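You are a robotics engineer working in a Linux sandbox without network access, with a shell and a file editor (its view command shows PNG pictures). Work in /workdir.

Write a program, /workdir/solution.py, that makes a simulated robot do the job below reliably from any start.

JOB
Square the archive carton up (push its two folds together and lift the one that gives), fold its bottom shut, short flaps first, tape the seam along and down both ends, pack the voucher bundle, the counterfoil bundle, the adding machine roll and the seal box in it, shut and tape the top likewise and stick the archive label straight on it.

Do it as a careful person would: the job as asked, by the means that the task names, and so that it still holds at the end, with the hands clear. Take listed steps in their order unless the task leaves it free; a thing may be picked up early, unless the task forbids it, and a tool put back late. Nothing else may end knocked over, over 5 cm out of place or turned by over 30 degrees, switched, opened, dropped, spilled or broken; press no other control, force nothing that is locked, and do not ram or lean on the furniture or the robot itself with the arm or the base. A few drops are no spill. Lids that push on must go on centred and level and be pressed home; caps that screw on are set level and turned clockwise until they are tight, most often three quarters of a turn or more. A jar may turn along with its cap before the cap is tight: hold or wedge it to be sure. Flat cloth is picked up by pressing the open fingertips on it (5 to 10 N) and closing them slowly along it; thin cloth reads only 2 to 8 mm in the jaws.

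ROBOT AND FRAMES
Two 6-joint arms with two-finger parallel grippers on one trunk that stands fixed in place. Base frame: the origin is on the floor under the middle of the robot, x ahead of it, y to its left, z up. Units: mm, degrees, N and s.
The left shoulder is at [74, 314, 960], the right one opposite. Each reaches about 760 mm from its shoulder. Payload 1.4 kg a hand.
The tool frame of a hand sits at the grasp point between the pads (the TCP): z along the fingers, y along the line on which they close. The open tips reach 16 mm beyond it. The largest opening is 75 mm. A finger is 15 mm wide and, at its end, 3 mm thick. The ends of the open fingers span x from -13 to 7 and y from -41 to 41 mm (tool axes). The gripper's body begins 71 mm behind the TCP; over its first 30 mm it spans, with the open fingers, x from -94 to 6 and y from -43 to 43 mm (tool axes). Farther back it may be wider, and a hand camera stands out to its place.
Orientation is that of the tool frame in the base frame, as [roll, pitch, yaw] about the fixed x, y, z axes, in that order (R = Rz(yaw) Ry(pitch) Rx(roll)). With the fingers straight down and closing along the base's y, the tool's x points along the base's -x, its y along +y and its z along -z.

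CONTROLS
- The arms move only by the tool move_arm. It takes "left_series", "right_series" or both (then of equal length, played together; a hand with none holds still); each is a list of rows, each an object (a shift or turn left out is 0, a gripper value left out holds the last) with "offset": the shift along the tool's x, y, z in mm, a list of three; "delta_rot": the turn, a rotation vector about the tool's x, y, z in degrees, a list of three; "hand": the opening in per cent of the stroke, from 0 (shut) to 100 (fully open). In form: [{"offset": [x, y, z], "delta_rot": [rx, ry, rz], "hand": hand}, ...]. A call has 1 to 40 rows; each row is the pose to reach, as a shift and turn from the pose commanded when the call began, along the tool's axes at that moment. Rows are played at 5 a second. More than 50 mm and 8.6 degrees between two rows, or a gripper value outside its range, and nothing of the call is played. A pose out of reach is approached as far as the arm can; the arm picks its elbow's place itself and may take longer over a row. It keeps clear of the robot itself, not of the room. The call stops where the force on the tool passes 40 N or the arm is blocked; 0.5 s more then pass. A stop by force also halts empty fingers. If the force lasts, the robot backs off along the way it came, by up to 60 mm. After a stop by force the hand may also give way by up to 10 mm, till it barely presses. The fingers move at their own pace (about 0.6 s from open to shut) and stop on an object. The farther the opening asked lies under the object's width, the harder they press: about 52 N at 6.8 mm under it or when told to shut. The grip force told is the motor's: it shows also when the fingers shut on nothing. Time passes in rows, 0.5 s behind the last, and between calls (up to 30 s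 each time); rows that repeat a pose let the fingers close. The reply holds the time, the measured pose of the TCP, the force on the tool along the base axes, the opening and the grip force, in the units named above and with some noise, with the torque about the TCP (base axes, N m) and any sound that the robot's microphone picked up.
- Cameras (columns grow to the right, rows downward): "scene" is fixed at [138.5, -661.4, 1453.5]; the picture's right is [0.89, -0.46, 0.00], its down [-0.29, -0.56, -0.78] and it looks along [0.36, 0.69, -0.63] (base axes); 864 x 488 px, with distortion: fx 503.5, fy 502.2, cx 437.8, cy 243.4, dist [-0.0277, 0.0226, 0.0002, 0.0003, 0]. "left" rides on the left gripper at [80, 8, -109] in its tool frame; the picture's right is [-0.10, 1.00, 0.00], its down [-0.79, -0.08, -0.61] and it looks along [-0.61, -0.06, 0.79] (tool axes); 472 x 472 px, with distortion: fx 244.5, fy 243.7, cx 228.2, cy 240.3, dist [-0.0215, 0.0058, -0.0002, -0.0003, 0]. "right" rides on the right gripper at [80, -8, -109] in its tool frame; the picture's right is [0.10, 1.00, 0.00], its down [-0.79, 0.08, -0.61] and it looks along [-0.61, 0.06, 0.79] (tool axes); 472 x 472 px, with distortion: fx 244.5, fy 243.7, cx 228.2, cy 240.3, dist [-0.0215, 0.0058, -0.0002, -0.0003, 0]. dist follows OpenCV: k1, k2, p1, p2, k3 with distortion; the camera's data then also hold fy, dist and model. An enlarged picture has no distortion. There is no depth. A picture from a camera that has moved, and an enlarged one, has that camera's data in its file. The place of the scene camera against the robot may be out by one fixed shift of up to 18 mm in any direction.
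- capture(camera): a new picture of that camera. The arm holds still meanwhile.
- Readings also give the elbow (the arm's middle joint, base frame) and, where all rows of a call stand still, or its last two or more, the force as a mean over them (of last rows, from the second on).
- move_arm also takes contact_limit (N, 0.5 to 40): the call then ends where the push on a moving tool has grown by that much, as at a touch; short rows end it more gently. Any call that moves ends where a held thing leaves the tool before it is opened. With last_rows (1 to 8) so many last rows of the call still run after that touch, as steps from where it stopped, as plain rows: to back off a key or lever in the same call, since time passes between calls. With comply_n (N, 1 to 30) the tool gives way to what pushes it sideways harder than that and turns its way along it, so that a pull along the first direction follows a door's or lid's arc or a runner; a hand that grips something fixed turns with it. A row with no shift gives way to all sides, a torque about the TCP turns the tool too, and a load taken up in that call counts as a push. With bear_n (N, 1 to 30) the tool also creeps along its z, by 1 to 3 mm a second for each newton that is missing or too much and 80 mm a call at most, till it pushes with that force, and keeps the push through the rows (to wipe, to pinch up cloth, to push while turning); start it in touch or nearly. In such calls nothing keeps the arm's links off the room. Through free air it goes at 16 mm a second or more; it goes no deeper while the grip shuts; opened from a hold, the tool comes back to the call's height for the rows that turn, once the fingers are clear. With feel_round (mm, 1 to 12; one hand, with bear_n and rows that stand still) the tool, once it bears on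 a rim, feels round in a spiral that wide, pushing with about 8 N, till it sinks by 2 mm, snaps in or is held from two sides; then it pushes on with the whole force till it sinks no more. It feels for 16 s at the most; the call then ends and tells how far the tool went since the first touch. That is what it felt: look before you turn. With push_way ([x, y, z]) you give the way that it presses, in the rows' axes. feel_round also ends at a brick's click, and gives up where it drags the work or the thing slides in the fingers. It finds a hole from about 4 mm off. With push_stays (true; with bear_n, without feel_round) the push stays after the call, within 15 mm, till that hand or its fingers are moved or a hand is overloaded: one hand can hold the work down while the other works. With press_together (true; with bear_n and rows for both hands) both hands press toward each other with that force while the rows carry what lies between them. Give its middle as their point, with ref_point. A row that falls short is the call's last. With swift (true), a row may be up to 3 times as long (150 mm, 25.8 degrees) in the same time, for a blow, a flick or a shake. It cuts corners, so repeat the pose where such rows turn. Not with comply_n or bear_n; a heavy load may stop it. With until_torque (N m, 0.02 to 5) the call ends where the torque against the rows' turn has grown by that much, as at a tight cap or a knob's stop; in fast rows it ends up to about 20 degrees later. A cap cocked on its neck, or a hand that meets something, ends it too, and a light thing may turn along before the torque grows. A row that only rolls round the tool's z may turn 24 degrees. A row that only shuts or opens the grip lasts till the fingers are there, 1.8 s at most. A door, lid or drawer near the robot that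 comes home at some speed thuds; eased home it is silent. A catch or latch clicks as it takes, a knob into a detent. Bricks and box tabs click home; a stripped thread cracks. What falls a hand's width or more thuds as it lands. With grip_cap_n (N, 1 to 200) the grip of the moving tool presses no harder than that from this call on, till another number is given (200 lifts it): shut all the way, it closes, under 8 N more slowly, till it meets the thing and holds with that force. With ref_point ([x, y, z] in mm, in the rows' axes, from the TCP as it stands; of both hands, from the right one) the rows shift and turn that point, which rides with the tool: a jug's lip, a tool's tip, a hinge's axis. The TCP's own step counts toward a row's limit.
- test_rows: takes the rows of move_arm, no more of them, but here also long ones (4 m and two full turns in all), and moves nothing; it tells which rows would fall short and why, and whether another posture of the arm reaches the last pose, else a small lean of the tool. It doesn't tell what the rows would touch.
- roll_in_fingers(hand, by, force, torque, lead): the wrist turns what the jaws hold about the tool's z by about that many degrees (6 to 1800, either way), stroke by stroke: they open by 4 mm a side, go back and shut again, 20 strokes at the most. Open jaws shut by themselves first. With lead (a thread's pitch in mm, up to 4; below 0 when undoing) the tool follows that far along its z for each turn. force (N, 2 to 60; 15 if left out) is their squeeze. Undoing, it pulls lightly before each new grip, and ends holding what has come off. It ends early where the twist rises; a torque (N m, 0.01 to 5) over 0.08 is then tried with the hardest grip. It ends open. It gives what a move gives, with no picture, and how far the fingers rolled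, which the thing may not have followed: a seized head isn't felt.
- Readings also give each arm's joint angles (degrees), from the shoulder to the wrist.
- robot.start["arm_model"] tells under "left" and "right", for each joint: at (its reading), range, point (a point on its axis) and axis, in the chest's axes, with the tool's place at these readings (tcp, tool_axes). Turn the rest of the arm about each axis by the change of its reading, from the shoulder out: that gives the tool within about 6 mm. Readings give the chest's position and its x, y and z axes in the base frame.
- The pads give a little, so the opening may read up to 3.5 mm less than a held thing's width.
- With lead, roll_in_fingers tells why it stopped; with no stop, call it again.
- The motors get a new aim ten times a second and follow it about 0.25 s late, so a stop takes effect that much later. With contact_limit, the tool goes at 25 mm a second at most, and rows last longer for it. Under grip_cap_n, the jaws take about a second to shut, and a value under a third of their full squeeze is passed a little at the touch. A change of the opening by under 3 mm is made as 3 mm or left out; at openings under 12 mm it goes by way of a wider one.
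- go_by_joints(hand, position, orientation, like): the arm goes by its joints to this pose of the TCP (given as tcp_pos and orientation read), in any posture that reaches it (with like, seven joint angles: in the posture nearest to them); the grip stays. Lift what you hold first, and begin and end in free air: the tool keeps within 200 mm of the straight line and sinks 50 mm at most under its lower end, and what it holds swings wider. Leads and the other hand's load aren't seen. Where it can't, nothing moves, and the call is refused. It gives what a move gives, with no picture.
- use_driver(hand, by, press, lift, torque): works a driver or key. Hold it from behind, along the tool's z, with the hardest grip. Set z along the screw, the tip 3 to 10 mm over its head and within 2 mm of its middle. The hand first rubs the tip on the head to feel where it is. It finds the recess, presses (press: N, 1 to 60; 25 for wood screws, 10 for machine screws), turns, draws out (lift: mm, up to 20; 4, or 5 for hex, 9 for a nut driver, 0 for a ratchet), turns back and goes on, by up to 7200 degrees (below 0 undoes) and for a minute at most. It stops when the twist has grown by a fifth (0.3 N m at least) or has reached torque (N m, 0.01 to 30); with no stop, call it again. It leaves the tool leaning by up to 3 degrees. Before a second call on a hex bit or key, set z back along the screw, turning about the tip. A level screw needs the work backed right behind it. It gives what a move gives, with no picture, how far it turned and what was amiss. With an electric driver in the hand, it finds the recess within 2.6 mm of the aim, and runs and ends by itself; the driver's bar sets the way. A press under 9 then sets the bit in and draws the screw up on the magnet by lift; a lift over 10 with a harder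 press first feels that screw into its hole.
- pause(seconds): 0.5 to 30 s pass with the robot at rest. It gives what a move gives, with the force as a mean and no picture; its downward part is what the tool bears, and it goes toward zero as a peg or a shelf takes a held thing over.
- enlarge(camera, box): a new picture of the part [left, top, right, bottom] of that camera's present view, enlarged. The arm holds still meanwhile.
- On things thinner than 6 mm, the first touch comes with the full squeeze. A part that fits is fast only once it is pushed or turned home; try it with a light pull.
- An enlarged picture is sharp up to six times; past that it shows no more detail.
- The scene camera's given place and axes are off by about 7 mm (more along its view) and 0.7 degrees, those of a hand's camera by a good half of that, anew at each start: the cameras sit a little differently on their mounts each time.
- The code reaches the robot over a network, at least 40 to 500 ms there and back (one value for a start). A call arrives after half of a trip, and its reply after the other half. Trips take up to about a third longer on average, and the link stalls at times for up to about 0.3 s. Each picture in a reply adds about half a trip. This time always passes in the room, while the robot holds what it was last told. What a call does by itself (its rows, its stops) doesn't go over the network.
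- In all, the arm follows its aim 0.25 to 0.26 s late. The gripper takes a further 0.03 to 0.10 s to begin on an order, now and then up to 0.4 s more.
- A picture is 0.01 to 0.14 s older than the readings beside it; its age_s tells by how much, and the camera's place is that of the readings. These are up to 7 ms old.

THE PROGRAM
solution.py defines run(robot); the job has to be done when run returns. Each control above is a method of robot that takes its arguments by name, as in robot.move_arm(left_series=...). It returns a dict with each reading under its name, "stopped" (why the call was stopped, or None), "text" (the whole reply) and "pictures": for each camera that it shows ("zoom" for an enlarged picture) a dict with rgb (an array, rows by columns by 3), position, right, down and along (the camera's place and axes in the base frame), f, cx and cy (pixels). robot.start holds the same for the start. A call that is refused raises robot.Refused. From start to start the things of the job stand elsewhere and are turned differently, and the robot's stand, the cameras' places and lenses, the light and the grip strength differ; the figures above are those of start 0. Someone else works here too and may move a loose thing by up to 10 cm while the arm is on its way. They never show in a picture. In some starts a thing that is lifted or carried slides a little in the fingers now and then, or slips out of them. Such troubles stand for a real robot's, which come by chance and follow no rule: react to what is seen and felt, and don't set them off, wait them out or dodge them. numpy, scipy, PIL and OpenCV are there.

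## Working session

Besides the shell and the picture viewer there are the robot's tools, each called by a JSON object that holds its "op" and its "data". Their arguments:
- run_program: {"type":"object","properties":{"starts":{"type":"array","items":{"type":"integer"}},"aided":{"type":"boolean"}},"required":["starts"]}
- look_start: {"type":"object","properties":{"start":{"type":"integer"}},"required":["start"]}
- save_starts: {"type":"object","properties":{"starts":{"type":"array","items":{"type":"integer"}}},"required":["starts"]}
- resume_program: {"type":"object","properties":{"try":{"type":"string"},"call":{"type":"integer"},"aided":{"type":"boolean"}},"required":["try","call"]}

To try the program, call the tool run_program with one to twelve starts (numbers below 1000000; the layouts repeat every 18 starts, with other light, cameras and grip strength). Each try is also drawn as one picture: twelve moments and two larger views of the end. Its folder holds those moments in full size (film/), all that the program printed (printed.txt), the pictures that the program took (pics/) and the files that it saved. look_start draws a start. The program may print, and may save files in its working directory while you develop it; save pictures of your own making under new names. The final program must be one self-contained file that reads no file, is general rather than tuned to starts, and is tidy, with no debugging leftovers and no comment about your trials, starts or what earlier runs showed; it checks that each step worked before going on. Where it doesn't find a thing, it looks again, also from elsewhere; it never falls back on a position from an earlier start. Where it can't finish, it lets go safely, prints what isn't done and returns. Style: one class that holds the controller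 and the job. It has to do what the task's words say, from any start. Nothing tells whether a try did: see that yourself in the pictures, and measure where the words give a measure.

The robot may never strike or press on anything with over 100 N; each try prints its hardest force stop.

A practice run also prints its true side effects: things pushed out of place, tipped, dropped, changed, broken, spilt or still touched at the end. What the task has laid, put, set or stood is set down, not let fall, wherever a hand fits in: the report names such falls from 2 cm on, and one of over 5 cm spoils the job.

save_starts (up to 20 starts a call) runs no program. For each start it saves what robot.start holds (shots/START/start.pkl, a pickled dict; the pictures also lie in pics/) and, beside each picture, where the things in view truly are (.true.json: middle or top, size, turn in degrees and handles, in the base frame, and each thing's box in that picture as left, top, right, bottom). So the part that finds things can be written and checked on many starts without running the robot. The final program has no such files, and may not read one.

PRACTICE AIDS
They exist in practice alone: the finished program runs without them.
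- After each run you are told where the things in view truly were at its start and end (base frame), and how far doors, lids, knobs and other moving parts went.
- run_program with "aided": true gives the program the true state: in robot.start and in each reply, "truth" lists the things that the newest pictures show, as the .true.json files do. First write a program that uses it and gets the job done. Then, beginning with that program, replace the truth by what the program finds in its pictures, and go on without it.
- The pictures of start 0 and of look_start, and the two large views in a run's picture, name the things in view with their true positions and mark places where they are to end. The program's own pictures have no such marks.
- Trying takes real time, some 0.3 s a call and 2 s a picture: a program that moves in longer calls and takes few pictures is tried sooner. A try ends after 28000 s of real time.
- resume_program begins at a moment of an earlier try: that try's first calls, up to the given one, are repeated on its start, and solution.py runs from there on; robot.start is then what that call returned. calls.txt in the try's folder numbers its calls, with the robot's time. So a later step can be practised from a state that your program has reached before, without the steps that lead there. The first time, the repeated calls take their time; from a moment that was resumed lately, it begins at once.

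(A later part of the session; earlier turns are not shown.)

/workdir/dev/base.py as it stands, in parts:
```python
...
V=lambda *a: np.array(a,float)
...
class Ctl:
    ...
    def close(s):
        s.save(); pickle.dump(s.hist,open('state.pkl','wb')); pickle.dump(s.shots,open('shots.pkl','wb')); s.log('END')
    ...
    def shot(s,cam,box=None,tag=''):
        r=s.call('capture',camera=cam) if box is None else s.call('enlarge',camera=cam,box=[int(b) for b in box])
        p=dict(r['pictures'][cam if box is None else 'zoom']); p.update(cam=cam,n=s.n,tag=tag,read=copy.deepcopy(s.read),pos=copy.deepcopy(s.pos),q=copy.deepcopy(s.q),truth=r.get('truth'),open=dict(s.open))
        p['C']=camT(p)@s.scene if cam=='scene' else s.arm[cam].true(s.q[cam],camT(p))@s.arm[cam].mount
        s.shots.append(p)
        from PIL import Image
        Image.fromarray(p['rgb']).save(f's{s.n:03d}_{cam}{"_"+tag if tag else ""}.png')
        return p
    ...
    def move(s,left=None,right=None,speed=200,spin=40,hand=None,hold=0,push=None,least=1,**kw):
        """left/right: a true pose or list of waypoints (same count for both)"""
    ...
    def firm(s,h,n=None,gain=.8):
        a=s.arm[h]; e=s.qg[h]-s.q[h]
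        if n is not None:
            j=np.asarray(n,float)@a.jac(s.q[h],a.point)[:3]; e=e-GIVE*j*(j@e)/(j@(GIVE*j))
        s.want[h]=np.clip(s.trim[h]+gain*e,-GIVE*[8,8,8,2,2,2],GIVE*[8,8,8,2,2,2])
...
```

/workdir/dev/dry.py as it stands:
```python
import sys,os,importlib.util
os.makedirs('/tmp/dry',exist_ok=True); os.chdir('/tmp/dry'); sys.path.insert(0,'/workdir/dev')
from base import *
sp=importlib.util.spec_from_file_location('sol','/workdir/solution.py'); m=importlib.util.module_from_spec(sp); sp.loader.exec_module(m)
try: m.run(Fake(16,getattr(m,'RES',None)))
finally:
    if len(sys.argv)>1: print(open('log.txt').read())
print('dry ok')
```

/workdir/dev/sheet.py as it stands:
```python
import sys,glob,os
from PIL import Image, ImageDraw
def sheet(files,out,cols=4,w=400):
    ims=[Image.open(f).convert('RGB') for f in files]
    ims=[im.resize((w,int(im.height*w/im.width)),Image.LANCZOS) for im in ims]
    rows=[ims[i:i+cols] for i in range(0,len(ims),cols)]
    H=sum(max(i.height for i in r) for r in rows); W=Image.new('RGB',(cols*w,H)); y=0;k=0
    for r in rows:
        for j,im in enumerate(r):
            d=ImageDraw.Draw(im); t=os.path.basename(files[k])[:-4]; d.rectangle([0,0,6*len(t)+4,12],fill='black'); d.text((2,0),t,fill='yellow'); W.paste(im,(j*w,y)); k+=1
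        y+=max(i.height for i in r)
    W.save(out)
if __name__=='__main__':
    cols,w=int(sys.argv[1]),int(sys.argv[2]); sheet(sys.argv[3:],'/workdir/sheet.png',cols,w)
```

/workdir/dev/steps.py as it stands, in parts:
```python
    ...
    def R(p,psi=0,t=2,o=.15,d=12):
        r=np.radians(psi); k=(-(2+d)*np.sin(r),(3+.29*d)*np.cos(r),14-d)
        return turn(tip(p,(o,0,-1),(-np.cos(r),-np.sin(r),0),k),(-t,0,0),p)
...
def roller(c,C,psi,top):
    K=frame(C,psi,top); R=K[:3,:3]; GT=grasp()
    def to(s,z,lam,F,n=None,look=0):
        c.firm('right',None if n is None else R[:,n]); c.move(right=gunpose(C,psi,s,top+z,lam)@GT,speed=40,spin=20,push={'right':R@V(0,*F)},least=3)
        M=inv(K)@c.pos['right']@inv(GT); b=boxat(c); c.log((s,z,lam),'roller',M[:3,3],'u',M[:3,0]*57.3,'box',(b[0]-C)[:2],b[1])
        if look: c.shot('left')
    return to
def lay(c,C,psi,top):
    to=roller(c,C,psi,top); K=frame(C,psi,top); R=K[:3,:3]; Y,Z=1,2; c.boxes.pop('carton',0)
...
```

```bash
cd /workdir; cat dev/base.py; cat dev/kin.py
```

```text
import numpy as np, pickle, os, sys, time, copy
from kin import *
from vis import *
np.set_printoptions(suppress=True,linewidth=170,precision=1)
SIDES=('left','right')
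V=lambda *a: np.array(a,float)
def pose(p,z=(0,0,-1),x=(-1,0,0)):
    z=unit(z); x=np.asarray(x,float); x=unit(x-z*(x@z)); return T(np.c_[x,np.cross(z,x),z],np.asarray(p,float))
def tip(p,z=(0,0,-1),x=(-1,0,0),at=(0,0,16)):
    M=pose(p,z,x); M[:3,3]-=M[:3,:3]@np.array(at,float); return M
def shift(M,d):
    M=M.copy(); M[:3,3]+=d; return M
def local(M,d): return shift(M,M[:3,:3]@np.array(d,float))
def at(M,p): return np.asarray(p,float)@M[:3,:3].T+M[:3,3]
def turn(M,v,about=None):
    c=M[:3,3] if about is None else np.asarray(about,float); R=rv(np.asarray(v,float))
    return T(R,c-R@c)@M
def blend(A,B,t):
    return T(A[:3,:3]@rv(logr(A[:3,:3].T@B[:3,:3])*t),A[:3,3]*(1-t)+B[:3,3]*t)
def gap(A,B):
    return np.linalg.norm(A[:3,3]-B[:3,3]),np.linalg.norm(logr(A[:3,:3].T@B[:3,:3]))
def load(run): return pickle.load(open(f'/workdir/runs/{run}/shots.pkl','rb'))
class Ctl:
    def __init__(s,robot,resume=None,cal=16):
        s.robot=robot; s.n=0; s.trim={h:np.zeros(6) for h in SIDES}; s.want={h:np.zeros(6) for h in SIDES}; s.logf=open('log.txt','w'); s.truth={}; s.shots=[]
        if resume:
            d=pickle.load(open(f'/workdir/runs/{resume[0]}/state.pkl','rb'))
            s.__dict__.update(d[resume[1]]); s.hist={k:v for k,v in d.items() if k<=resume[1]}
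            s.take(robot.start)
        else:
            s.hist={}
            s.arm={h:Arm(robot.start,h) for h in SIDES}; s.scene=np.eye(4)
            if cal is not None:
                C=pickle.load(open(f'/workdir/dev/cal_{cal}.pkl','rb')); s.scene=C['scene']
                for h in SIDES: s.arm[h].__dict__.update(C[h])
            s.read={}; s.q={}; s.force={}; s.open={}; s.torque={}; s.pos={}; s.squeeze={}; s.aim={}; s.goal={}; s.qg={}; s.ff={}
            s.take(robot.start)
            for h in SIDES: s.sync(h)
    def sync(s,h): s.trim[h]=np.zeros(6); s.want[h]=np.zeros(6); s.ff[h]=np.zeros(3); s.qg[h]=s.arm[h].ik(s.pos[h],s.q[h])[0]; s.aim[h]=s.arm[h].fk(s.qg[h]); s.goal[h]=s.pos[h].copy()
    def log(s,*a):
        print(f'[{s.n} t={s.t:.0f}]',*a,file=s.logf,flush=True)
    def save(s):
        s.hist[s.n]=copy.deepcopy({k:v for k,v in s.__dict__.items() if k not in('robot','logf','hist','shots')})
    def close(s):
        s.save(); pickle.dump(s.hist,open('state.pkl','wb')); pickle.dump(s.shots,open('shots.pkl','wb')); s.log('END')
    def take(s,r):
        for h in SIDES:
            if h+'_tcp_pos' in r:
                s.read[h]=T(rpy(r[h+'_orientation']),r[h+'_tcp_pos']); s.q[h]=np.array(r[h+'_joint angles'])[[0,1,3,4,5,6]]
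                s.force[h]=np.array(r.get(h+'_mean force',r[h+'_wrist_force'])); s.open[h]=r[h+'_opening']; s.torque[h]=np.array(r[h+'_wrist_torque']); s.squeeze[h]=r[h+'_finger_force']
                s.pos[h]=s.arm[h].true(s.q[h],s.read[h])
        s.t=r.get('time',getattr(s,'t',0))
        for t in r.get('truth',[]): s.truth[t['name'].replace('archive carton ','')]=dict(t,n=s.n)
    def call(s,name,**kw):
        s.save()
        r=getattr(s.robot,name)(**kw); s.n+=1; s.take(r)
        extra=[l for l in r['text'].split('\n') if not l.startswith(('left_','right_','time','chest','left joints','right joints','taken')) and 'times; it has' not in l and not l.startswith('stops so far')]
        if r['stopped'] or extra: s.log(name,'STOP' if r['stopped'] else '',extra or r['stopped'])
        return r
    def status(s,tag='',hs=SIDES):
        for h in ([hs] if isinstance(hs,str) else hs):
            s.log(tag,h[0],'p',s.pos[h][:3,3],'lag',s.goal[h][:3,3]-s.pos[h][:3,3],round(gap(s.goal[h],s.pos[h])[1],1),'F',s.force[h],'op',s.open[h],'q',s.q[h].round().astype(int))
    def shot(s,cam,box=None,tag=''):
        r=s.call('capture',camera=cam) if box is None else s.call('enlarge',camera=cam,box=[int(b) for b in box])
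        p=dict(r['pictures'][cam if box is None else 'zoom']); p.update(cam=cam,n=s.n,tag=tag,read=copy.deepcopy(s.read),pos=copy.deepcopy(s.pos),q=copy.deepcopy(s.q),truth=r.get('truth'),open=dict(s.open))
        p['C']=camT(p)@s.scene if cam=='scene' else s.arm[cam].true(s.q[cam],camT(p))@s.arm[cam].mount
        s.shots.append(p)
        from PIL import Image
        Image.fromarray(p['rgb']).save(f's{s.n:03d}_{cam}{"_"+tag if tag else ""}.png')
        return p
    def zoom(s,X,r,tag=''):
        p=dict(s.scenecam()); u=proj(p,X)[0]; k=p['f']*r/np.linalg.norm(p['C'][:3,3]-X)
        return s.shot('scene',[max(0,u[0]-k),max(0,u[1]-k*.7),min(864,u[0]+k),min(488,u[1]+k*.7)],tag)
    def scenecam(s):
        if not hasattr(s,'sc'): s.sc={k:v for k,v in s.shot('scene').items() if k!='rgb'}
        return s.sc
    def move(s,left=None,right=None,speed=200,spin=40,hand=None,hold=0,push=None,least=1,**kw):
        """left/right: a true pose or list of waypoints (same count for both)"""
        way={h:(list(w) if isinstance(w,list) else [w]) for h,w in zip(SIDES,(left,right)) if w is not None}
        n=max(len(w) for w in way.values())
        for w in way.values(): w+= [w[-1]]*(n-len(w))
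        rows={h:[] for h in way}; last={h:s.goal[h] for h in way}
        for i in range(n):
            k=max(least,int(np.ceil(max(max(gap(last[h],way[h][i])[0]/min(speed/5,46),gap(last[h],way[h][i])[1]/min(spin/5,8)) for h in way)-1e-6)))
            for h in way:
                rows[h]+=[blend(last[h],way[h][i],(j+1)/k) for j in range(k)]; last[h]=way[h][i]
        for h in way: rows[h]+=[last[h]]*hold
        qs={}
        for h in way:
            q=s.qg[h]; qs[h]=[]; worst=0
            for M in rows[h]:
                q,e=s.arm[h].ik(M,q); qs[h].append(q); worst=max(worst,e)
            cl=min(s.clear(h,q,s.open[h],first=16) for q in qs[h])
            if cl[0]<6: s.log('NEAR',h,cl[1],round(cl[0]))
            if worst>2: raise RuntimeError(f'out of reach {h} {worst:.1f} {q.round()}')
        N=len(rows[h]); ff={}; tr={}
        dm=999
        for i in range(N):
            A,B=[s.arm[k].balls(qs[k][i] if k in qs else s.qg[k],s.open[k]) for k in SIDES]
            dm=min(dm,(np.linalg.norm(A[:,None,:3]-B[None,:,:3],axis=2)-A[:,3:]-B[:,3]).min())
        if dm<6: s.log('NEAR hands',round(dm))
        for h in way:
            F0=s.ff[h]; F1=np.array(push[h],float) if push and h in push else (F0 if push is not False else np.zeros(3))
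            ff[h]=[F0+(F1-F0)*min(1,(i+1)/max(1,N-hold)) for i in range(N)]
            if push is False: s.want[h]=np.zeros(6)
            tr[h]=[s.trim[h]+(s.want[h]-s.trim[h])*min(1,(i+1)/max(1,N-hold)) for i in range(N)]
        seq=[{h:(s.qg[h],s.ff[h],s.trim[h],s.aim[h]) for h in way}]
        cmd=lambda h,q,F,t:(q,F,t,s.arm[h].fk(q+s.arm[h].lean(q,F)+t))
        for i in range(N):
            A=seq[-1]; B={h:cmd(h,qs[h][i],ff[h][i],tr[h][i]) for h in way}
            k=int(np.ceil(max(max(np.array(gap(A[h][3],B[h][3]))/[47,8.1]) for h in way)+1e-9))
            seq+=[{h:cmd(h,*[u+(v-u)*j/k for u,v in zip(A[h][:3],B[h][:3])]) for h in way} for j in range(1,k)]+[B]
        seq=seq[1:]; N=len(seq); step=int(np.ceil(N/np.ceil(N/40)))
        for a in range(0,N,step):
            arg={}
            for h in way:
                I=inv(s.aim[h]); ser=[]
                for S in seq[a:a+step]:
                    D=I@S[h][3]; row={'offset':D[:3,3].round(3).tolist(),'delta_rot':logr(D[:3,:3]).round(4).tolist()}
                    if hand and h in hand: row['hand']=float(hand[h])
                    ser.append(row)
                arg[h+'_series']=ser
            r=s.call('move_arm',**arg,**kw)
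            for h in way:
                if r['stopped']: s.sync(h)
                else: s.qg[h],s.ff[h],s.trim[h],s.aim[h]=seq[a:a+step][-1][h]; s.goal[h]=s.arm[h].fkt(s.qg[h])
            if r['stopped']: break
        return r
    def firm(s,h,n=None,gain=.8):
        a=s.arm[h]; e=s.qg[h]-s.q[h]
        if n is not None:
            j=np.asarray(n,float)@a.jac(s.q[h],a.point)[:3]; e=e-GIVE*j*(j@e)/(j@(GIVE*j))
        s.want[h]=np.clip(s.trim[h]+gain*e,-GIVE*[8,8,8,2,2,2],GIVE*[8,8,8,2,2,2])
    def jpath(s,h,M,n=6,frm=None):
        a=s.arm[h]; q0=s.qg[h] if frm is None else a.ik(frm,s.qg[h])[0]; q1,e=a.ik(M,q0)
        if e>1: q1,e=a.ik(M)
        if e>1: raise RuntimeError(f'unreachable {h} {M[:3,3]} {e:.1f} {q1.round()}')
        return [a.fkt(q0+(q1-q0)*(i+1)/n) for i in range(n)]
    def box(s,name,c,size,yaw=0): s.__dict__.setdefault('boxes',{})[name]=(T(rv([0,0,yaw]),V(*c)),V(*size)/2)
    def clear(s,h,q,op,other=None,first=0):
        B=s.arm[h].balls(q,op)[first:]; d={k:room(B,b).min() for k,b in getattr(s,'boxes',{}).items()}
        if other is not None: d['arm']=(np.linalg.norm(B[:,None,:3]-other[None,:,:3],axis=2)-B[:,3:]-other[:,3]).min()
        k=min(d,key=d.get,default=None); return (d[k],k) if k else (999,'')
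    def solve(s,h,M):
        a=s.arm[h]
        for q0 in (s.qg[h],None,[0,40,90,0,90,90],[0,40,90,0,90,-90]):
            q,e=a.ik(M,q0)
            if e<1: return q
        raise RuntimeError(f'unreachable {h} {M[:3,3]} {e:.1f} {q.round()}')
    def route(s,h,q1,op,other,want=18):
        a=s.arm[h]; q0=s.qg[h]; rng=np.random.default_rng(0); c0,c1=s.clear(h,q0,op,other)[0],s.clear(h,q1,op,other)[0]
        P0,P1=a.fkt(q0),a.fkt(q1)
        def ok(way):
            for u,v in zip(way,way[1:]):
                n=int(np.abs(v-u).max()/3)+2
                for q in np.linspace(u,v,n)[1:]:
                    need=min(want,c0-1+np.abs(q-q0).max()*.5,c1-1+np.abs(q-q1).max()*.5)
                    if s.clear(h,q,op,other)[0]<need: return False
            return True
        def cands():
            yield []
            for d in (40,80,130,190):
                ups=[a.ik(shift(P,(-d*.2,0,d)),q)[0] for P,q in ((P0,q0),(P1,q1))]; backs=[a.ik(local(P,(0,0,-d*.6)),q)[0] for P,q in ((P0,q0),(P1,q1))]
                yield ups[:1]; yield ups[1:]; yield ups; yield [backs[0],ups[1]]; yield [ups[0],backs[1]]; yield backs
            for i in range(300):
                yield [np.clip(q+rng.normal(0,1,6)*[15,25,25,25,20,15]*rng.uniform(.3,1.5),a.rng[:,0]+3,a.rng[:,1]-3) for q in (q0,q1)]
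        for via in cands():
            if ok([q0,*via,q1]): return [q0,*via,q1]
        raise RuntimeError(f'no route {h} {c0:.0f} {c1:.0f} {s.clear(h,q0,op,other)} {s.clear(h,q1,op,other)}')
    def go(s,left=None,right=None,**kw):
        way={}; end={h:s.qg[h] if M is None else s.solve(h,M) for h,M in zip(SIDES,(left,right))}
        for h,o,M in (('left','right',left),('right','left',right)):
            if M is None: continue
            other=np.vstack([s.arm[o].balls(q,s.open[o]) for q in ((s.qg[o],) if left is None or right is None else (end[o],))])
            R=np.array(s.route(h,end[h],max(s.open[h],kw.get('hand',{}).get(h,0)*.75),other))
            L=np.r_[0,np.cumsum(np.abs(np.diff(R,axis=0)).max(1)+1e-6)]
            way[h]=[s.arm[h].fkt(V(*[np.interp(t,L,r) for r in R.T])) for t in np.linspace(0,L[-1],13)[1:]]
        return s.move(**way,**kw)
    def settle(s,*hs):
        g={h:s.goal[h].copy() for h in hs}
        for h in hs: s.sync(h)
        s.move(**g)
    def grip(s,h,v,**kw):
        return s.call('move_arm',**{h+'_series':[{'hand':float(v)}]},**kw)
    def angles(s,tag=''):
        t=s.truth.get('archive carton',{})
        s.log(tag,'carton',t.get('centre'),t.get('yaw'),t.get('tilt'),t.get('n'),' '.join(k.replace(' flap','').replace(' bottom','B').replace(' top','T').replace(' wall','W')+'=%d'%v['now']+('' if v['n']==s.n else '?') for k,v in sorted(s.truth.items()) if 'now' in v and 'drawer' not in k))
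    def now(s,k): return s.truth.get(k,{}).get('now',0)
    def look(s,X,cam,up,h):
        """tool pose which puts the hand camera at cam, with X in the upper middle of its picture"""
        z=unit(np.asarray(X,float)-cam); x=np.asarray(up,float); x=unit(x-z*(x@z))
        M=pose((0,0,0),z,x)@T(rv([0,14,0]),np.zeros(3)); M[:3,3]=cam-M[:3,:3]@V(80,0,-109); return M

class Fake:
    """dry run: perfect arms, blank pictures"""
    def __init__(s,start=16,resume=None):
        s.start=pickle.load(open(f'/workdir/shots/{start}/start.pkl','rb')); s.pics=s.start['pictures']; s.arm={h:Arm(s.start,h) for h in SIDES}
        s.q={h:s.arm[h].at.copy() for h in SIDES}; s.op={h:75 for h in SIDES}; s.t=0
        if resume:
            d=pickle.load(open(f'/workdir/runs/{resume[0]}/state.pkl','rb'))[resume[1]]; s.q=dict(d['qg']); s.op=dict(d['open']); s.start=s.rep()
    def rep(s):
        r={'stopped':None,'text':'time','time':s.t,'pictures':{}}
        for h in SIDES:
            M=s.arm[h].fk(s.q[h]); q=s.q[h]
            r.update({h+'_tcp_pos':M[:3,3],h+'_orientation':Rot.from_matrix(M[:3,:3]).as_euler('xyz',degrees=True),h+'_joint angles':np.insert(q,2,0),h+'_wrist_force':[0,0,0],h+'_wrist_torque':[0,0,0],h+'_opening':s.op[h],h+'_finger_force':0})
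        return r
    def move_arm(s,**kw):
        for h in SIDES:
            if h+'_series' in kw:
                a=s.arm[h]; M0=a.fk(s.q[h]); a.bend=lambda q:np.zeros(6)
                prev=M0
                for row in kw[h+'_series']:
                    cur=M0@T(rv(row.get('delta_rot',[0,0,0])),row.get('offset',[0,0,0])); g=gap(prev,cur); prev=cur; assert g[0]<=50 and g[1]<=8.6,g
                    s.q[h]=a.ik(M0@T(rv(row.get('delta_rot',[0,0,0])),row.get('offset',[0,0,0])),s.q[h])[0]; s.op[h]=row.get('hand',s.op[h]/.75)*.75
                n=len(kw[h+'_series'])
        s.t+=n/5+.8
        return s.rep()
    def pause(s,**k): return s.rep()
    def capture(s,camera): return {'stopped':None,'text':'taken','pictures':{camera:s.pics[camera]}}
    def enlarge(s,camera,box): return {'stopped':None,'text':'taken','pictures':{'zoom':s.pics[camera]}}
import numpy as np, cv2
from scipy.spatial.transform import Rotation as Rot
def rpy(o): return Rot.from_euler('xyz',o,degrees=True).as_matrix()
def rv(v): return cv2.Rodrigues(np.radians(np.asarray(v,float)))[0]
def logr(R):
    v=np.array([R[2,1]-R[1,2],R[0,2]-R[2,0],R[1,0]-R[0,1]])/2; s=np.linalg.norm(v); c=(np.trace(R)-1)/2
    if c<-0.99: return np.degrees(Rot.from_matrix(R).as_rotvec())
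    return np.degrees(v*(np.arctan2(s,c)/s if s>1e-12 else 1))
def T(R,p):
    M=np.eye(4); M[:3,:3]=R; M[:3,3]=p; return M
def inv(M):
    R=M[:3,:3].T; return T(R,-R@M[:3,3])
def cross(a,b): return np.array([a[1]*b[2]-a[2]*b[1],a[2]*b[0]-a[0]*b[2],a[0]*b[1]-a[1]*b[0]])
def small(v): return T(rv(v[:3]),v[3:])
FLEX=np.array([0,.06,.08,.3,.6,0])
class Arm:
    def __init__(s,start,side):
        m=start['arm_model'][side]; k=[0,1,3,4,5,6]
        C=np.array(start['chest position'])
        s.at=np.array(m['at'])[k]; s.rng=np.array(m['range'])[k]
        s.pt=np.array(m['point'])[k]+C; s.ax=np.array(m['axis'])[k]; s.ax/=np.linalg.norm(s.ax,axis=1)[:,None]
        R=np.array(m['tool_axes']).T; u,_,vt=np.linalg.svd(R)
        s.M=T(u@vt,np.array(m['tcp'])+C); s.off=np.zeros(6); s.mount=np.eye(4); s.base=np.zeros(3)
    def frames(s,q):
        G=np.eye(4); out=[]
        for i in range(6):
            R=rv(s.ax[i]*(q[i]-s.at[i])); G=G@T(R,s.pt[i]-R@s.pt[i]); out.append(G)
        return out
    def fk(s,q): return s.frames(q)[-1]@s.M
    def tau(a,q):
        G=a.frames(q); P=lambda i,p:G[i][:3,:3]@p+G[i][:3,3]
        ms=[(1,(a.pt[1]+a.pt[2])/2,1.5),(2,(a.pt[2]+a.pt[3])/2,1.0),(3,(a.pt[3]+a.pt[4])/2,.45),(4,a.pt[5],.4),(5,a.pt[5]+a.M[:3,2]*50,.7)]
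        t=np.zeros(6); mom=np.zeros(3); mass=0
        for l,p,m in ms[::-1]:
            mom=mom+m*P(l,p); mass+=m
            t[l]=cross((mom-mass*P(l,a.pt[l]))/1000,[0,0,-9.81])@(G[l][:3,:3]@a.ax[l])
        return t
    def bend(s,q): return s.off+FLEX*s.tau(q)
    def true(s,q,read): return T(np.eye(3),s.base)@s.fk(q+s.bend(q))@inv(s.fk(q))@read
    def ik(arm,M,q0=None,it=40):
        """motor angles for the true pose M"""
        q=np.array([0,30,70,60,90,0.] if q0 is None else q0,float); P=M[:3,3]-arm.base
        for k in range(it):
            if k<2 or k%3==0: b=arm.bend(q)
            G=arm.frames(q+b); F=G[-1]@arm.M
            e=np.r_[P-F[:3,3],np.radians(logr(M[:3,:3]@F[:3,:3].T))*200]
            if np.linalg.norm(e)<0.05: break
            J=np.zeros((6,6))
            for i in range(6):
                a=G[i][:3,:3]@arm.ax[i]; p=G[i][:3,:3]@arm.pt[i]+G[i][:3,3]
                J[:3,i]=cross(a,F[:3,3]-p); J[3:,i]=a*200
            dq=np.degrees(np.linalg.solve(J.T@J+4*np.eye(6),J.T@e)); dq*=min(1,25/np.abs(dq).max())
            q=np.clip(q+dq,arm.rng[:,0],arm.rng[:,1])
        return q,np.linalg.norm(e)
    def fkt(s,q): return T(np.eye(3),s.base)@s.fk(q+s.bend(q))
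    def margin(s,q): return min((q-s.rng[:,0]).min(),(s.rng[:,1]-q).min())
    def jac(s,q,at=(0,0,0)):
        G=s.frames(q); F=G[-1]@s.M; P=F[:3,:3]@np.array(at,float)+F[:3,3]; J=np.zeros((6,6))
        for i in range(6):
            a=G[i][:3,:3]@s.ax[i]; J[:3,i]=cross(a,P-G[i][:3,:3]@s.pt[i]-G[i][:3,3])/1000; J[3:,i]=a
        return J
    point=(0,0,12); weight=0; com=(0,0,0)
    def lean(s,q,F):
        """extra joint angles that carry the load and push with F"""
        t=s.jac(q,s.point)[:3].T@F
        if s.weight: t=t+s.jac(q,s.com)[2]*s.weight
        return GIVE*t
GIVE=np.degrees(1/np.array([80,80,80,12,10.5,10]))
FINGER=np.array([[2,0,11,4],[0,0,-2,7],[-2,0,-18,9],[-20,0,-16,7],[-4,0,-38,11],[-26,0,-38,11],[-46,0,-38,9],[-70,0,-54,11]],float)
PALM=np.array([[x,y,-77,17] for x in (-77,-43,-9) for y in (-28,0,28)]+[[-44,0,z,30] for z in (-110,-140,-170)]+[[84,0,-116,20],[55,0,-116,10],[30,0,-118,10],[5,0,-120,10]],float)
def balls(a,q,opening=0):
    G=a.frames(q+a.off); F=G[-1]@a.M; P=lambda i:G[i][:3,:3]@a.pt[i]+G[i][:3,3]
    B=np.vstack([FINGER+np.outer(s*(opening/2+FINGER[:,3]*.6),[0,1,0,0]) for s in (1,-1)]+[PALM]+([a.load] if len(a.load) else []))
    B[:,:3]=B[:,:3]@F[:3,:3].T+F[:3,3]
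    fore=(P(3)-P(2))/252
    B=np.vstack([B,[[*P(4),40],[*(P(4)-40*G[4][:3,:3]@a.ax[4]),38],[*P(3),42]],np.c_[np.linspace(P(2)+50*cross(fore,G[2][:3,:3]@a.ax[2]),P(3),6)[:-1],[74,72,60,50,44]],np.c_[np.linspace(P(1),P(2),5)[1:],[48,46,52,70]]])
    B[:,:3]+=a.base; return B
Arm.balls=balls; Arm.load=()
def room(B,box):
    M,half=box; d=np.abs((B[:,:3]-M[:3,3])@M[:3,:3])-half
    return np.linalg.norm(np.maximum(d,0),axis=1)+np.minimum(d.max(1),0)-B[:,3]
```

{"op": "resume_program", "data": {"try": "041_start16", "call": 56, "aided": true}}

```text
start 16: the program ran to its end; ended at 269 s after 45 calls; force stops 0; side effects: tape gun is still touched; archive carton back bottom is still touched; picture: runs/055_start16/film.png
truly, at the start (base frame, mm): archive carton middle [480.0, -10.0, 752.0], turned -90.0 degrees; voucher bundle middle [394.0, 282.0, 776.0], turned -99.0 degrees; archive carton inside top [440.0, -10.0, 828.0], turned -90.0 degrees; counterfoil bundle middle [590.0, 251.0, 774.0], turned -99.0 degrees; adding machine roll middle [499.0, 310.0, 781.0], turned -99.0 degrees; seal box middle [485.0, 223.0, 777.0], turned -99.0 degrees; archive label middle [413.0, -400.0, 837.0], turned -90.0 degrees; label feeder middle [439.0, -400.0, 799.0], turned -90.0 degrees; tape board middle [495.0, -470.0, 764.0], turned -90.0 degrees; red tape gun middle [559.0, -472.0, 791.0], turned -90.0 degrees; archive carton right bottom flap middle [400.0, -195.0, 754.0], turned to -0.0 degrees (shut 90.0, open 0.0); archive carton back bottom flap middle [396.0, -160.0, 761.0], turned to 0.0 degrees (shut 90.0, open 0.0); goods board middle [495.0, 266.0, 764.0], turned -99.0 degrees; archive carton back wall middle [480.0, -160.0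, 761.0], turned to 178.0 degrees (shut 90.0, open 0.0)
truly, at the end (base frame, mm): archive carton middle [383.0, -93.0, 871.0], turned -30.0 degrees; voucher bundle middle [394.0, 282.0, 776.0], turned -99.0 degrees; archive carton inside top [421.0, -26.0, 911.0], turned -30.0 degrees; seal box middle [485.0, 223.0, 777.0], turned -99.0 degrees; archive label middle [413.0, -400.0, 837.0], turned -90.0 degrees; archive carton back bottom flap middle [445.0, 5.0, 917.0], turned to 90.3 degrees (shut 90.0, open 0.0); archive carton left bottom flap middle [359.0, 8.0, 912.0], turned to 91.7 degrees (shut 90.0, open 0.0); red tape gun middle [301.0, 46.0, 1019.0], turned -29.0 degrees; archive carton back wall middle [464.0, 38.0, 871.0], turned to 92.2 degrees (shut 90.0, open 0.0); archive carton left wall middle [327.0, 28.0, 871.0], turned to 87.8 degrees (shut 90.0, open 0.0); archive carton front bottom flap middle [402.0, -60.0, 917.0], turned to 90.3 degrees (shut 90.0, open 0.0); archive carton right bottom flap middle [488.0, -63.0, 913.0], turned to 90.5 degrees (shut 90.0, open 0.0); archive carton back top flap middle [464.0, 38.0, 788.0], turned to -0.4 degrees (shut 90.0, open 0.0); archive carton left top flap middle [327.0, 28.0, 792.0], turned to -0.0 degrees (shut 90.0, open 0.0); archive carton right wall middle [521.0, -83.0, 871.0], turned to 87.8 degrees (shut 90.0, open 0.0); archive carton front top flap middle [384.0, -91.0, 788.0], turned to 2.1 degrees (shut 90.0, open 0.0)
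truly, parts that move: archive carton right bottom flap turns from 90 (shut) to 0 (open) degrees: -0 at the start, -0 to 90.5 on the way, 90.5 at the end; archive carton back bottom flap turns from 90 (shut) to 0 (open) degrees: 0 at the start, 0 to 90.3 on the way, 90.3 at the end; archive carton back wall turns from 90 (shut) to 0 (open) degrees: 178 at the start, 92.1 to 178 on the way, 92.2 at the end; archive carton front bottom flap turns from 90 (shut) to 0 (open) degrees: 51 at the start, 51 to 90.4 on the way, 90.3 at the end; archive carton left bottom flap turns from 90 (shut) to 0 (open) degrees: 91.7 at the start, 91.7 to 91.7 on the way, 91.7 at the end; archive carton left wall turns from 90 (shut) to 0 (open) degrees: 87.4 at the start, 87.4 to 87.9 on the way, 87.8 at the end; archive carton right wall turns from 90 (shut) to 0 (open) degrees: 87.4 at the start, 87.4 to 87.8 on the way, 87.8 at the end; archive carton left top flap turns from 90 (shut) to 0 (open) degrees: -0 at the start, -0 to -0 on the way, -0 at the end
```

```bash
cd /workdir; cat dev/res.sh; bash dev/res.sh 4 400
```

```text
#!/bin/bash
# newest run: log + sheet. args: cols width [grep pattern]
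d=$(ls -dt /workdir/runs/*/ | head -1); cd $d; echo $d; grep -E "${3:-.}" log.txt | sed 's/ q \[.*//; s/  */ /g' | cut -c1-190
rm -f /workdir/sheet.png; f=$(ls s[0-9]*.png 2>/dev/null | grep -v s001_scene); [ -n "$f" ] && python3 /workdir/dev/sheet.py ${1:-3} ${2:-480} $f
/workdir/runs/055_start16/
[59 t=198] turned l p [384.3 99.5 901.2] lag [-2.3 -2.4 0.6] 0.6 F [ 0.7 1. -0.4] op 0.0
[59 t=198] turned r p [ 451.1 -150.7 902.4] lag [1.5 1.3 0.2] 0.8 F [-1.5 -0.2 -0.2] op 0.0
[59 t=198] carton [383.0, -91.0, 871.0] -30.0 90 59 backB=50 backT=0? backW=92 frontB=51 frontT=1 leftB=91 leftT=0 leftW=87 rightB=90 rightT=0 rightW=87
[60 t=199] carton [383.0, -91.0, 871.0] -30.0 90 60 backB=50 backT=0 backW=92 frontB=51 frontT=1 leftB=91 leftT=0 leftW=87 rightB=90 rightT=0? rightW=87
[61 t=199] [421. -25.2 0. ] 60.0
[66 t=210] straddle l p [377.3 -3.1 931.5] lag [2.4 1.7 1.4] 0.8 F [ 0.1 0. 14.4] op 59.8
[66 t=210] carton [384.0, -91.0, 871.0] -30.0 90 66 backB=90 backT=0? backW=92 frontB=90 frontT=1? leftB=91 leftT=0? leftW=87 rightB=90 rightT=0? rightW=87?
[67 t=212] NEAR right leaflet 5
[68 t=218] there r p [ 610.5 -140.9 1086.3] lag [2.2 0.4 0.7] 1.7 F [-2.5 -0.5 -5. ] op 21.8
[68 t=218] carton [384.0, -91.0, 871.0] -30.0 90 68 backB=90 backT=0? backW=92 frontB=90 frontT=1 leftB=91 leftT=0 leftW=87 rightB=90 rightT=0? rightW=87?
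[68 t=218] NEAR right leaflet -12
[69 t=220] (-140, -50, -8) roller [ -0.9 -138. -56.3] u [ -0.4 8.6 -56.7] box [1. 0.] 60.0
[69 t=220] NEAR right leaflet -11
[70 t=221] (-135, -50, -8) roller [ 0.7 -134.8 -51.4] u [ -0. 8.3 -56.7] box [1. 0.] 60.0
[70 t=221] NEAR right leaflet -6
[71 t=223] (-124, -50, -8) roller [ -0.8 -129.2 -48.1] u [ 0.2 7.1 -56.9] box [1. 0.] 60.0
[71 t=223] NEAR right leaflet 2
[72 t=224] move_arm ['heard: rip']
[72 t=224] (-124, -33, -8) roller [ -0.6 -129. -36.7] u [ 0. 7.3 -56.8] box [1. 0.] 60.0
[73 t=226] move_arm ['heard: rip']
[73 t=226] (-124, -16, -8) roller [ 1.6 -129.3 -17.2] u [ 0.3 7.2 -56.8] box [1. 0.] 60.0
[74 t=227] move_arm ['heard: rip']
[74 t=227] (-124, -2, -8) roller [ 3.4 -122.5 6.9] u [ 1. 7.6 -56.8] box [1. 0.] 60.0
[75 t=229] (-122, 14, -4) roller [ -1.1 -116.2 11.7] u [ -0.6 4.8 -57.1] box [1. 0.] 60.0
[76 t=231] (-108, 15.5, 0) roller [ -4.2 -99.2 12.2] u [ -0.9 1.5 -57.3] box [1. 0.] 60.0
[77 t=232] (-100, 12.5, 0) roller [ -0.5 -101. 10.6] u [ -0.3 0.1 -57.3] box [1. 0.] 60.0
[78 t=234] move_arm ['heard: rip']
[78 t=234] (-70, 12.5, 0) roller [ 0.5 -75.8 11.5] u [ 0.2 -1.3 -57.3] box [1. 0.] 60.0
[79 t=235] move_arm ['heard: rip']
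[79 t=235] (-42, 12.5, 0) roller [ 0.2 -45.9 11.4] u [ 0.1 -0.6 -57.3] box [1. 0.] 60.0
[80 t=237] move_arm ['heard: rip']
[80 t=237] (-14, 12.5, 0) roller [ -0.6 -13.8 12.3] u [ -0.2 -0.2 -57.3] box [1. 0.] 60.0
[83 t=242] hold l p [410.7 59.6 928.8] lag [ 5. -4.1 0.1] 2.6 F [ 0.9 2.2 17.2] op 0.0
[84 t=245] move_arm ['heard: rip']
[84 t=245] (16, 12.5, 3) roller [ 0.7 12.1 12.6] u [ 0. -3.4 -57.2] box [ 0. -1.] 60.0
[85 t=247] move_arm ['heard: rip']
[85 t=247] (46, 12.5, 8) roller [-0.4 45.9 12.9] u [ -0.2 -7.9 -56.8] box [ 0. -1.] 60.0
[86 t=249] move_arm ['heard: rip']
[86 t=249] (76, 12.5, 15) roller [ 0.3 77.4 13.3] u [ 0.4 -14.5 -55.4] box [ 0. -1.] 60.0
[87 t=251] move_arm ['heard: rip, snap']
[87 t=251] (106, 12.5, 22) roller [-19.4 118.4 -15.5] u [ -4.4 -19.9 -53.6] box [ 0. -2.] 60.0
[88 t=253] (116, 14, 26) roller [ 8.6 109.7 34.5] u [ 2.5 -25.3 -51.3] box [ 0. -2.] 60.0
[89 t=254] (129, 6, 32) roller [ 4.6 128.5 16.2] u [ 1.1 -30.4 -48.6] box [ 0. -2.] 60.0
[90 t=256] (129, -6, 38) roller [ 0.7 127.8 -4.6] u [ 0.1 -35.5 -45. ] box [ 0. -2.] 60.0
[91 t=258] (125, -8, 40) roller [ -2.1 115.1 -4.5] u [ -0.7 -37.5 -43.3] box [ 0. -2.] 60.0
[93 t=260] (125, -22, 43) roller [ -2.3 115.7 -18.8] u [ -0.8 -40.2 -40.8] box [ 0. -2.] 60.0
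[94 t=261] (125, -36, 43) roller [ -3.6 116.3 -34.5] u [ -1.2 -40.2 -40.8] box [ 0. -2.] 60.0
[95 t=263] (125, -48, 43) roller [ -3.7 116.2 -44.8] u [ -0.8 -40.1 -40.9] box [ 0. -2.] 60.0
[97 t=265] (125, -48, 36) roller [ -1.8 118.1 -48.5] u [ -0.5 -34.5 -45.7] box [ 0. -2.] 60.0
[98 t=266] (126, -47, 28) roller [ -1.8 121.4 -47.6] u [ -0.4 -27.5 -50.3] box [ 0. -2.] 60.0
[100 t=269] (131, -44, 20) roller [ -3.5 130.3 -45.6] u [ -0.5 -19.4 -53.9] box [ 0. -2.] 60.0
[101 t=269] END
```

View /workdir/sheet.png

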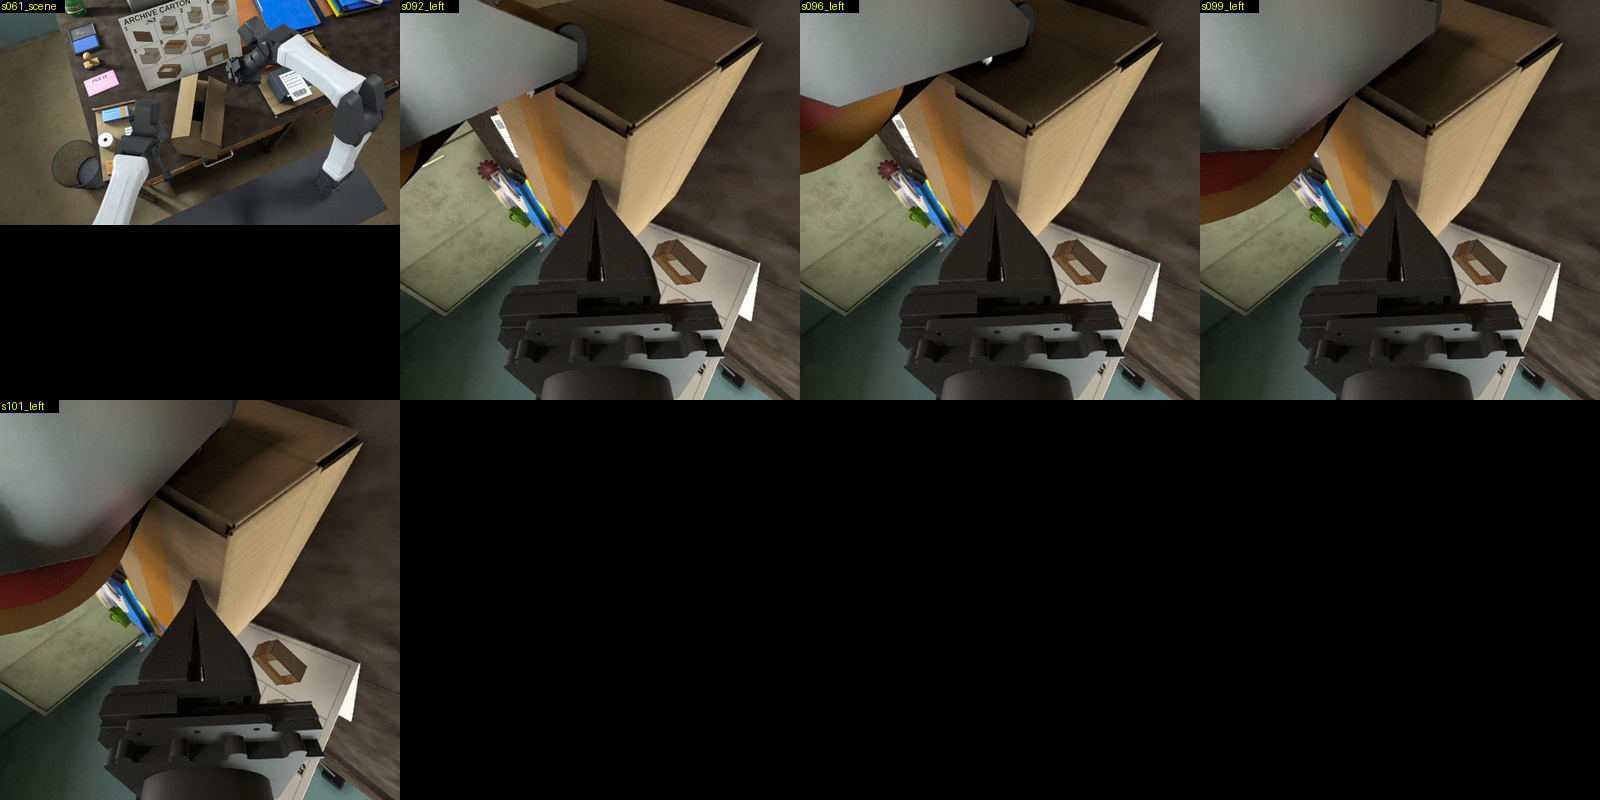

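```bash
cd /workdir
python3 - <<'E'
import re
s=open('dev/steps.py').read()
s=s.replace("c.firm('right',None if n is None else R[:,n]); c.move(","n!=-1 and c.firm('right',None if n is None else R[:,n]); c.move(")
open('dev/steps.py','w').write(s)
E
cat > solution.py <<'E'
import sys
sys.path.insert(0,'/workdir/dev')
from steps import *
RES=('055_start16',86)
def run(robot):
    c=Ctl(robot,RES)
    try:
        C=V(421,-25.2,0); top=918.5; psi=60; Y,Z=1,2
        to=roller(c,C,psi,top)
        to(84,12.5,30,(0,-5),Z); to(90,12.5,44,(0,-4),Z); to(98,12.5,47,(0,-2.5),Z)
        to(112,10,47,(-.5,-1.5),-1); to(120,-2,47,(-2,0),-1); to(118,-10,47,(-4,0),Y,1)
        for z in (-24,-36,-46): to(118,z,46,(-4,0),Y)
        c.shot('left'); to(118,-46,38,(-3,0),Y); to(119,-45,30,(-3,0),Y,1); to(124,-43,20,(-1,0),look=1)
        to(150,-30,20,(0,0),-1); to(160,40,20,(0,0),look=1)
    finally: c.close()
E
python3 dev/dry.py v 2>&1 | grep -E "NEAR|dry|Error"
```

```text
dry ok
```

{"op": "resume_program", "data": {"try": "055_start16", "call": 86, "aided": true}}

```text
start 16: the program ran to its end; ended at 277 s after 19 calls; force stops 0; side effects: tape gun is still touched; archive carton back bottom is still touched; picture: runs/056_start16/film.png
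truly, at the start (base frame, mm): archive carton middle [480.0, -10.0, 752.0], turned -90.0 degrees; voucher bundle middle [394.0, 282.0, 776.0], turned -99.0 degrees; archive carton inside top [440.0, -10.0, 828.0], turned -90.0 degrees; counterfoil bundle middle [590.0, 251.0, 774.0], turned -99.0 degrees; adding machine roll middle [499.0, 310.0, 781.0], turned -99.0 degrees; seal box middle [485.0, 223.0, 777.0], turned -99.0 degrees; archive label middle [413.0, -400.0, 837.0], turned -90.0 degrees; label feeder middle [439.0, -400.0, 799.0], turned -90.0 degrees; tape board middle [495.0, -470.0, 764.0], turned -90.0 degrees; red tape gun middle [559.0, -472.0, 791.0], turned -90.0 degrees; archive carton right bottom flap middle [400.0, -195.0, 754.0], turned to -0.0 degrees (shut 90.0, open 0.0); archive carton back bottom flap middle [396.0, -160.0, 761.0], turned to 0.0 degrees (shut 90.0, open 0.0); goods board middle [495.0, 266.0, 764.0], turned -99.0 degrees; archive carton back wall middle [480.0, -160.0, 761.0], turned to 178.0 degrees (shut 90.0, open 0.0)
truly, at the end (base frame, mm): archive carton middle [383.0, -92.0, 871.0], turned -30.0 degrees; voucher bundle middle [394.0, 282.0, 776.0], turned -99.0 degrees; archive carton inside top [422.0, -26.0, 911.0], turned -30.0 degrees; seal box middle [485.0, 223.0, 777.0], turned -99.0 degrees; archive label middle [413.0, -400.0, 837.0], turned -90.0 degrees; archive carton back bottom flap middle [445.0, 5.0, 917.0], turned to 90.3 degrees (shut 90.0, open 0.0); archive carton left bottom flap middle [359.0, 9.0, 912.0], turned to 91.8 degrees (shut 90.0, open 0.0); red tape gun middle [276.0, 61.0, 1100.0], turned -33.0 degrees; archive carton back wall middle [464.0, 38.0, 871.0], turned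 to 92.2 degrees (shut 90.0, open 0.0); archive carton left wall middle [327.0, 29.0, 871.0], turned to 87.8 degrees (shut 90.0, open 0.0); archive carton front bottom flap middle [402.0, -59.0, 917.0], turned to 90.4 degrees (shut 90.0, open 0.0); archive carton right bottom flap middle [489.0, -62.0, 913.0], turned to 90.6 degrees (shut 90.0, open 0.0); archive carton back top flap middle [464.0, 38.0, 788.0], turned to 0.0 degrees (shut 90.0, open 0.0); archive carton left top flap middle [327.0, 29.0, 792.0], turned to -0.0 degrees (shut 90.0, open 0.0); archive carton right wall middle [521.0, -82.0, 871.0], turned to 87.8 degrees (shut 90.0, open 0.0); goods board middle [495.0, 266.0, 764.0], turned -99.0 degrees
truly, parts that move: archive carton right bottom flap turns from 90 (shut) to 0 (open) degrees: -0 at the start, -0 to 90.6 on the way, 90.6 at the end; archive carton back bottom flap turns from 90 (shut) to 0 (open) degrees: 0 at the start, 0 to 90.4 on the way, 90.3 at the end; archive carton back wall turns from 90 (shut) to 0 (open) degrees: 178 at the start, 92.1 to 178 on the way, 92.2 at the end; archive carton front bottom flap turns from 90 (shut) to 0 (open) degrees: 51 at the start, 51 to 90.4 on the way, 90.4 at the end; archive carton left bottom flap turns from 90 (shut) to 0 (open) degrees: 91.7 at the start, 91.7 to 92.1 on the way, 91.8 at the end; archive carton left wall turns from 90 (shut) to 0 (open) degrees: 87.4 at the start, 87.4 to 87.9 on the way, 87.8 at the end; archive carton right wall turns from 90 (shut) to 0 (open) degrees: 87.4 at the start, 87.4 to 87.8 on the way, 87.8 at the end; archive carton left top flap turns from 90 (shut) to 0 (open) degrees: -0 at the start, -0 to -0 on the way, -0 at the end
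```

```bash
cd /workdir; bash dev/res.sh 3 450
```

```text
/workdir/runs/056_start16/
[87 t=251] (84, 12.5, 30) roller [-1.5 84.5 13.1] u [ -0.2 -28.6 -49.6] box [ 0. -1.] 60.0
[88 t=254] (90, 12.5, 44) roller [-0.6 88.5 13.1] u [ 0. -39.7 -41.4] box [ 0. -1.] 60.0
[89 t=255] (98, 12.5, 47) roller [ 0.1 97.6 13.4] u [ 0. -41.9 -39.1] box [ 0. -2.] 60.0
[90 t=257] (112, 10, 47) roller [ -0.3 108.3 12.7] u [ -0. -42.4 -38.6] box [ 0. -2.] 60.0
[91 t=258] (120, -2, 47) roller [ 0.4 110.2 10.3] u [ -0.3 -42.8 -38.1] box [ 0. -2.] 60.0
[92 t=260] move_arm ['heard: rip']
[92 t=260] (118, -10, 47) roller [-4.4 87.8 13.3] u [ -1.9 -44.9 -35.6] box [ 0. -2.] 60.0
[94 t=262] move_arm ['heard: rip']
[94 t=262] (118, -24, 46) roller [-3.4 83. 12.3] u [ -1.7 -45.3 -35.1] box [ 0. -2.] 60.0
[95 t=263] (118, -36, 46) roller [ 1.9 77.8 10.8] u [ -0.3 -45.6 -34.7] box [ 0. -2.] 60.0
[96 t=265] (118, -46, 46) roller [ 4.8 76.2 7.2] u [ 0. -46.1 -34. ] box [ 0. -2.] 60.0
[98 t=267] move_arm ['heard: rip']
[98 t=267] (118, -46, 38) roller [ 8.3 74.2 4. ] u [ 1.2 -39.7 -41.3] box [ 0. -2.] 60.0
[99 t=269] move_arm STOP ['stopped in row 4 (right hand): the arm was blocked; the commanded pose is now the measured one']
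[99 t=269] (119, -45, 30) roller [20.9 68.8 13.5] u [ 4.5 -32.8 -46.8] box [ 0. -1.] 60.0
[101 t=272] move_arm ['heard: snap']
[101 t=272] (124, -43, 20) roller [ 14.3 123.4 -21.9] u [ 3.4 -19.7 -53.7] box [ 0. -1.] 60.0
[103 t=274] (150, -30, 20) roller [-10. 158.9 -43.2] u [ -2.2 -17.9 -54.4] box [ 0. -1.] 60.0
[104 t=277] (160, 40, 20) roller [ -2.2 160.3 35.1] u [ -0.7 -19. -54. ] box [ 0. -1.] 60.0
[105 t=277] END
```

View /workdir/sheet.png

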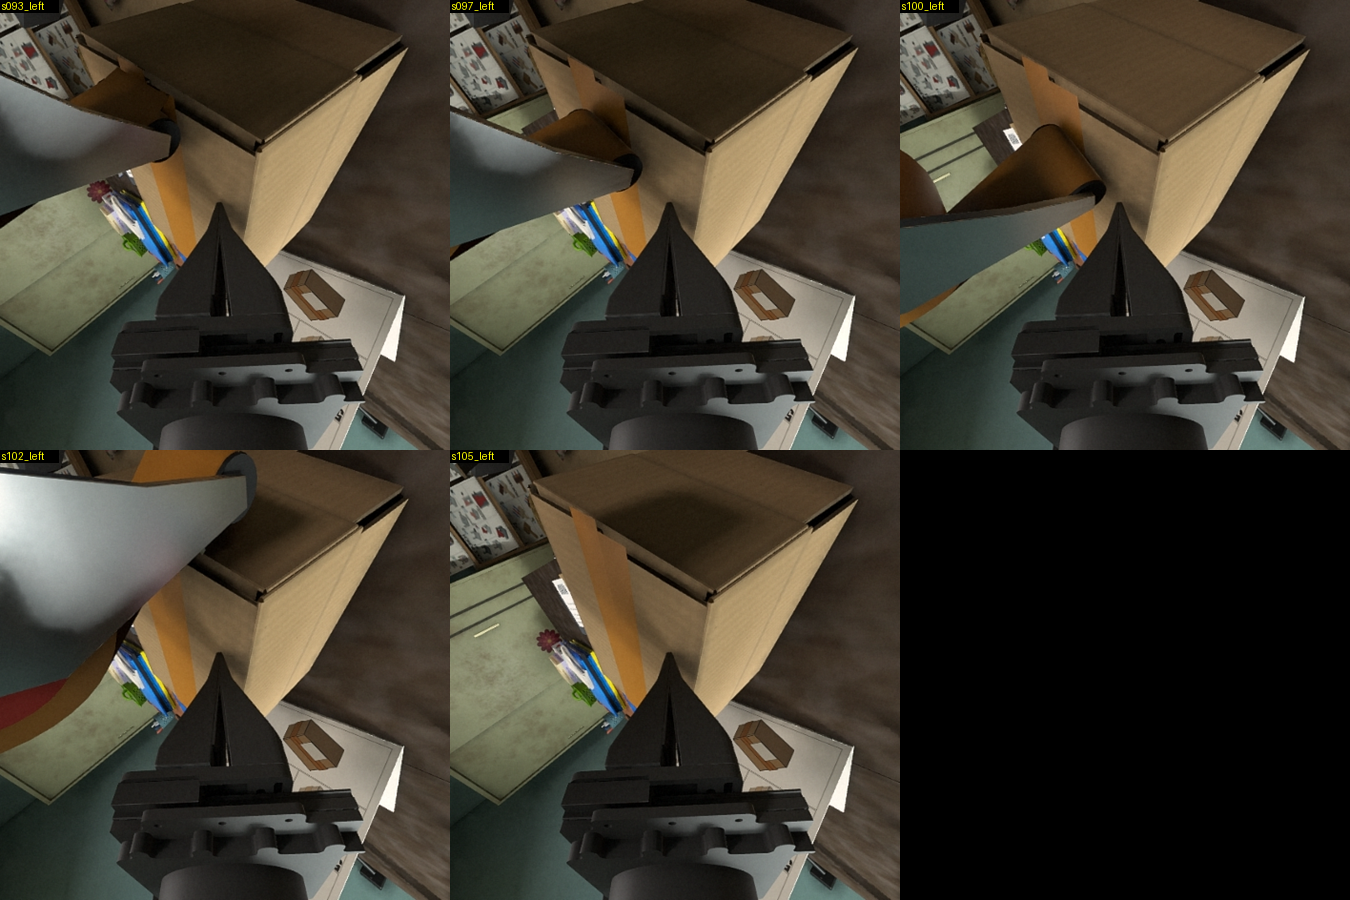

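```bash
cd /workdir; python3 - <<'E'
s=open('dev/steps.py').read()
s=s.replace("        if look: c.shot('left')\n    return to","        if look: c.shot('left')\n        return M[:3,3]\n    return to")
open('dev/steps.py','w').write(s)
E
cat > solution.py <<'E'
import sys
sys.path.insert(0,'/workdir/dev')
from steps import *
RES=('056_start16',90)
def run(robot):
    c=Ctl(robot,RES)
    try:
        C=V(421,-25.2,0); top=918.5; psi=60; Y,Z=1,2
        to=roller(c,C,psi,top)
        for s in (122,128,134,140):
            if to(s,-4,47,(0,-.5),-1)[2]<-1: break
        to(118,-12,47,(-2,0),-1); to(118,-16,47,(-4,0),Y,1)
        for z in (-30,-44): to(118,z,46,(-4,0),Y)
        c.shot('left'); to(118,-44,38,(-3,0),Y); to(119,-44,30,(-3,0),Y,1); to(124,-43,20,(-1,0),look=1)
        to(150,-30,20,(0,0),-1); to(160,40,20,(0,0),look=1)
    finally: c.close()
E
python3 dev/dry.py v 2>&1 | grep -E "NEAR|dry|Error"
```

```text
dry ok
```

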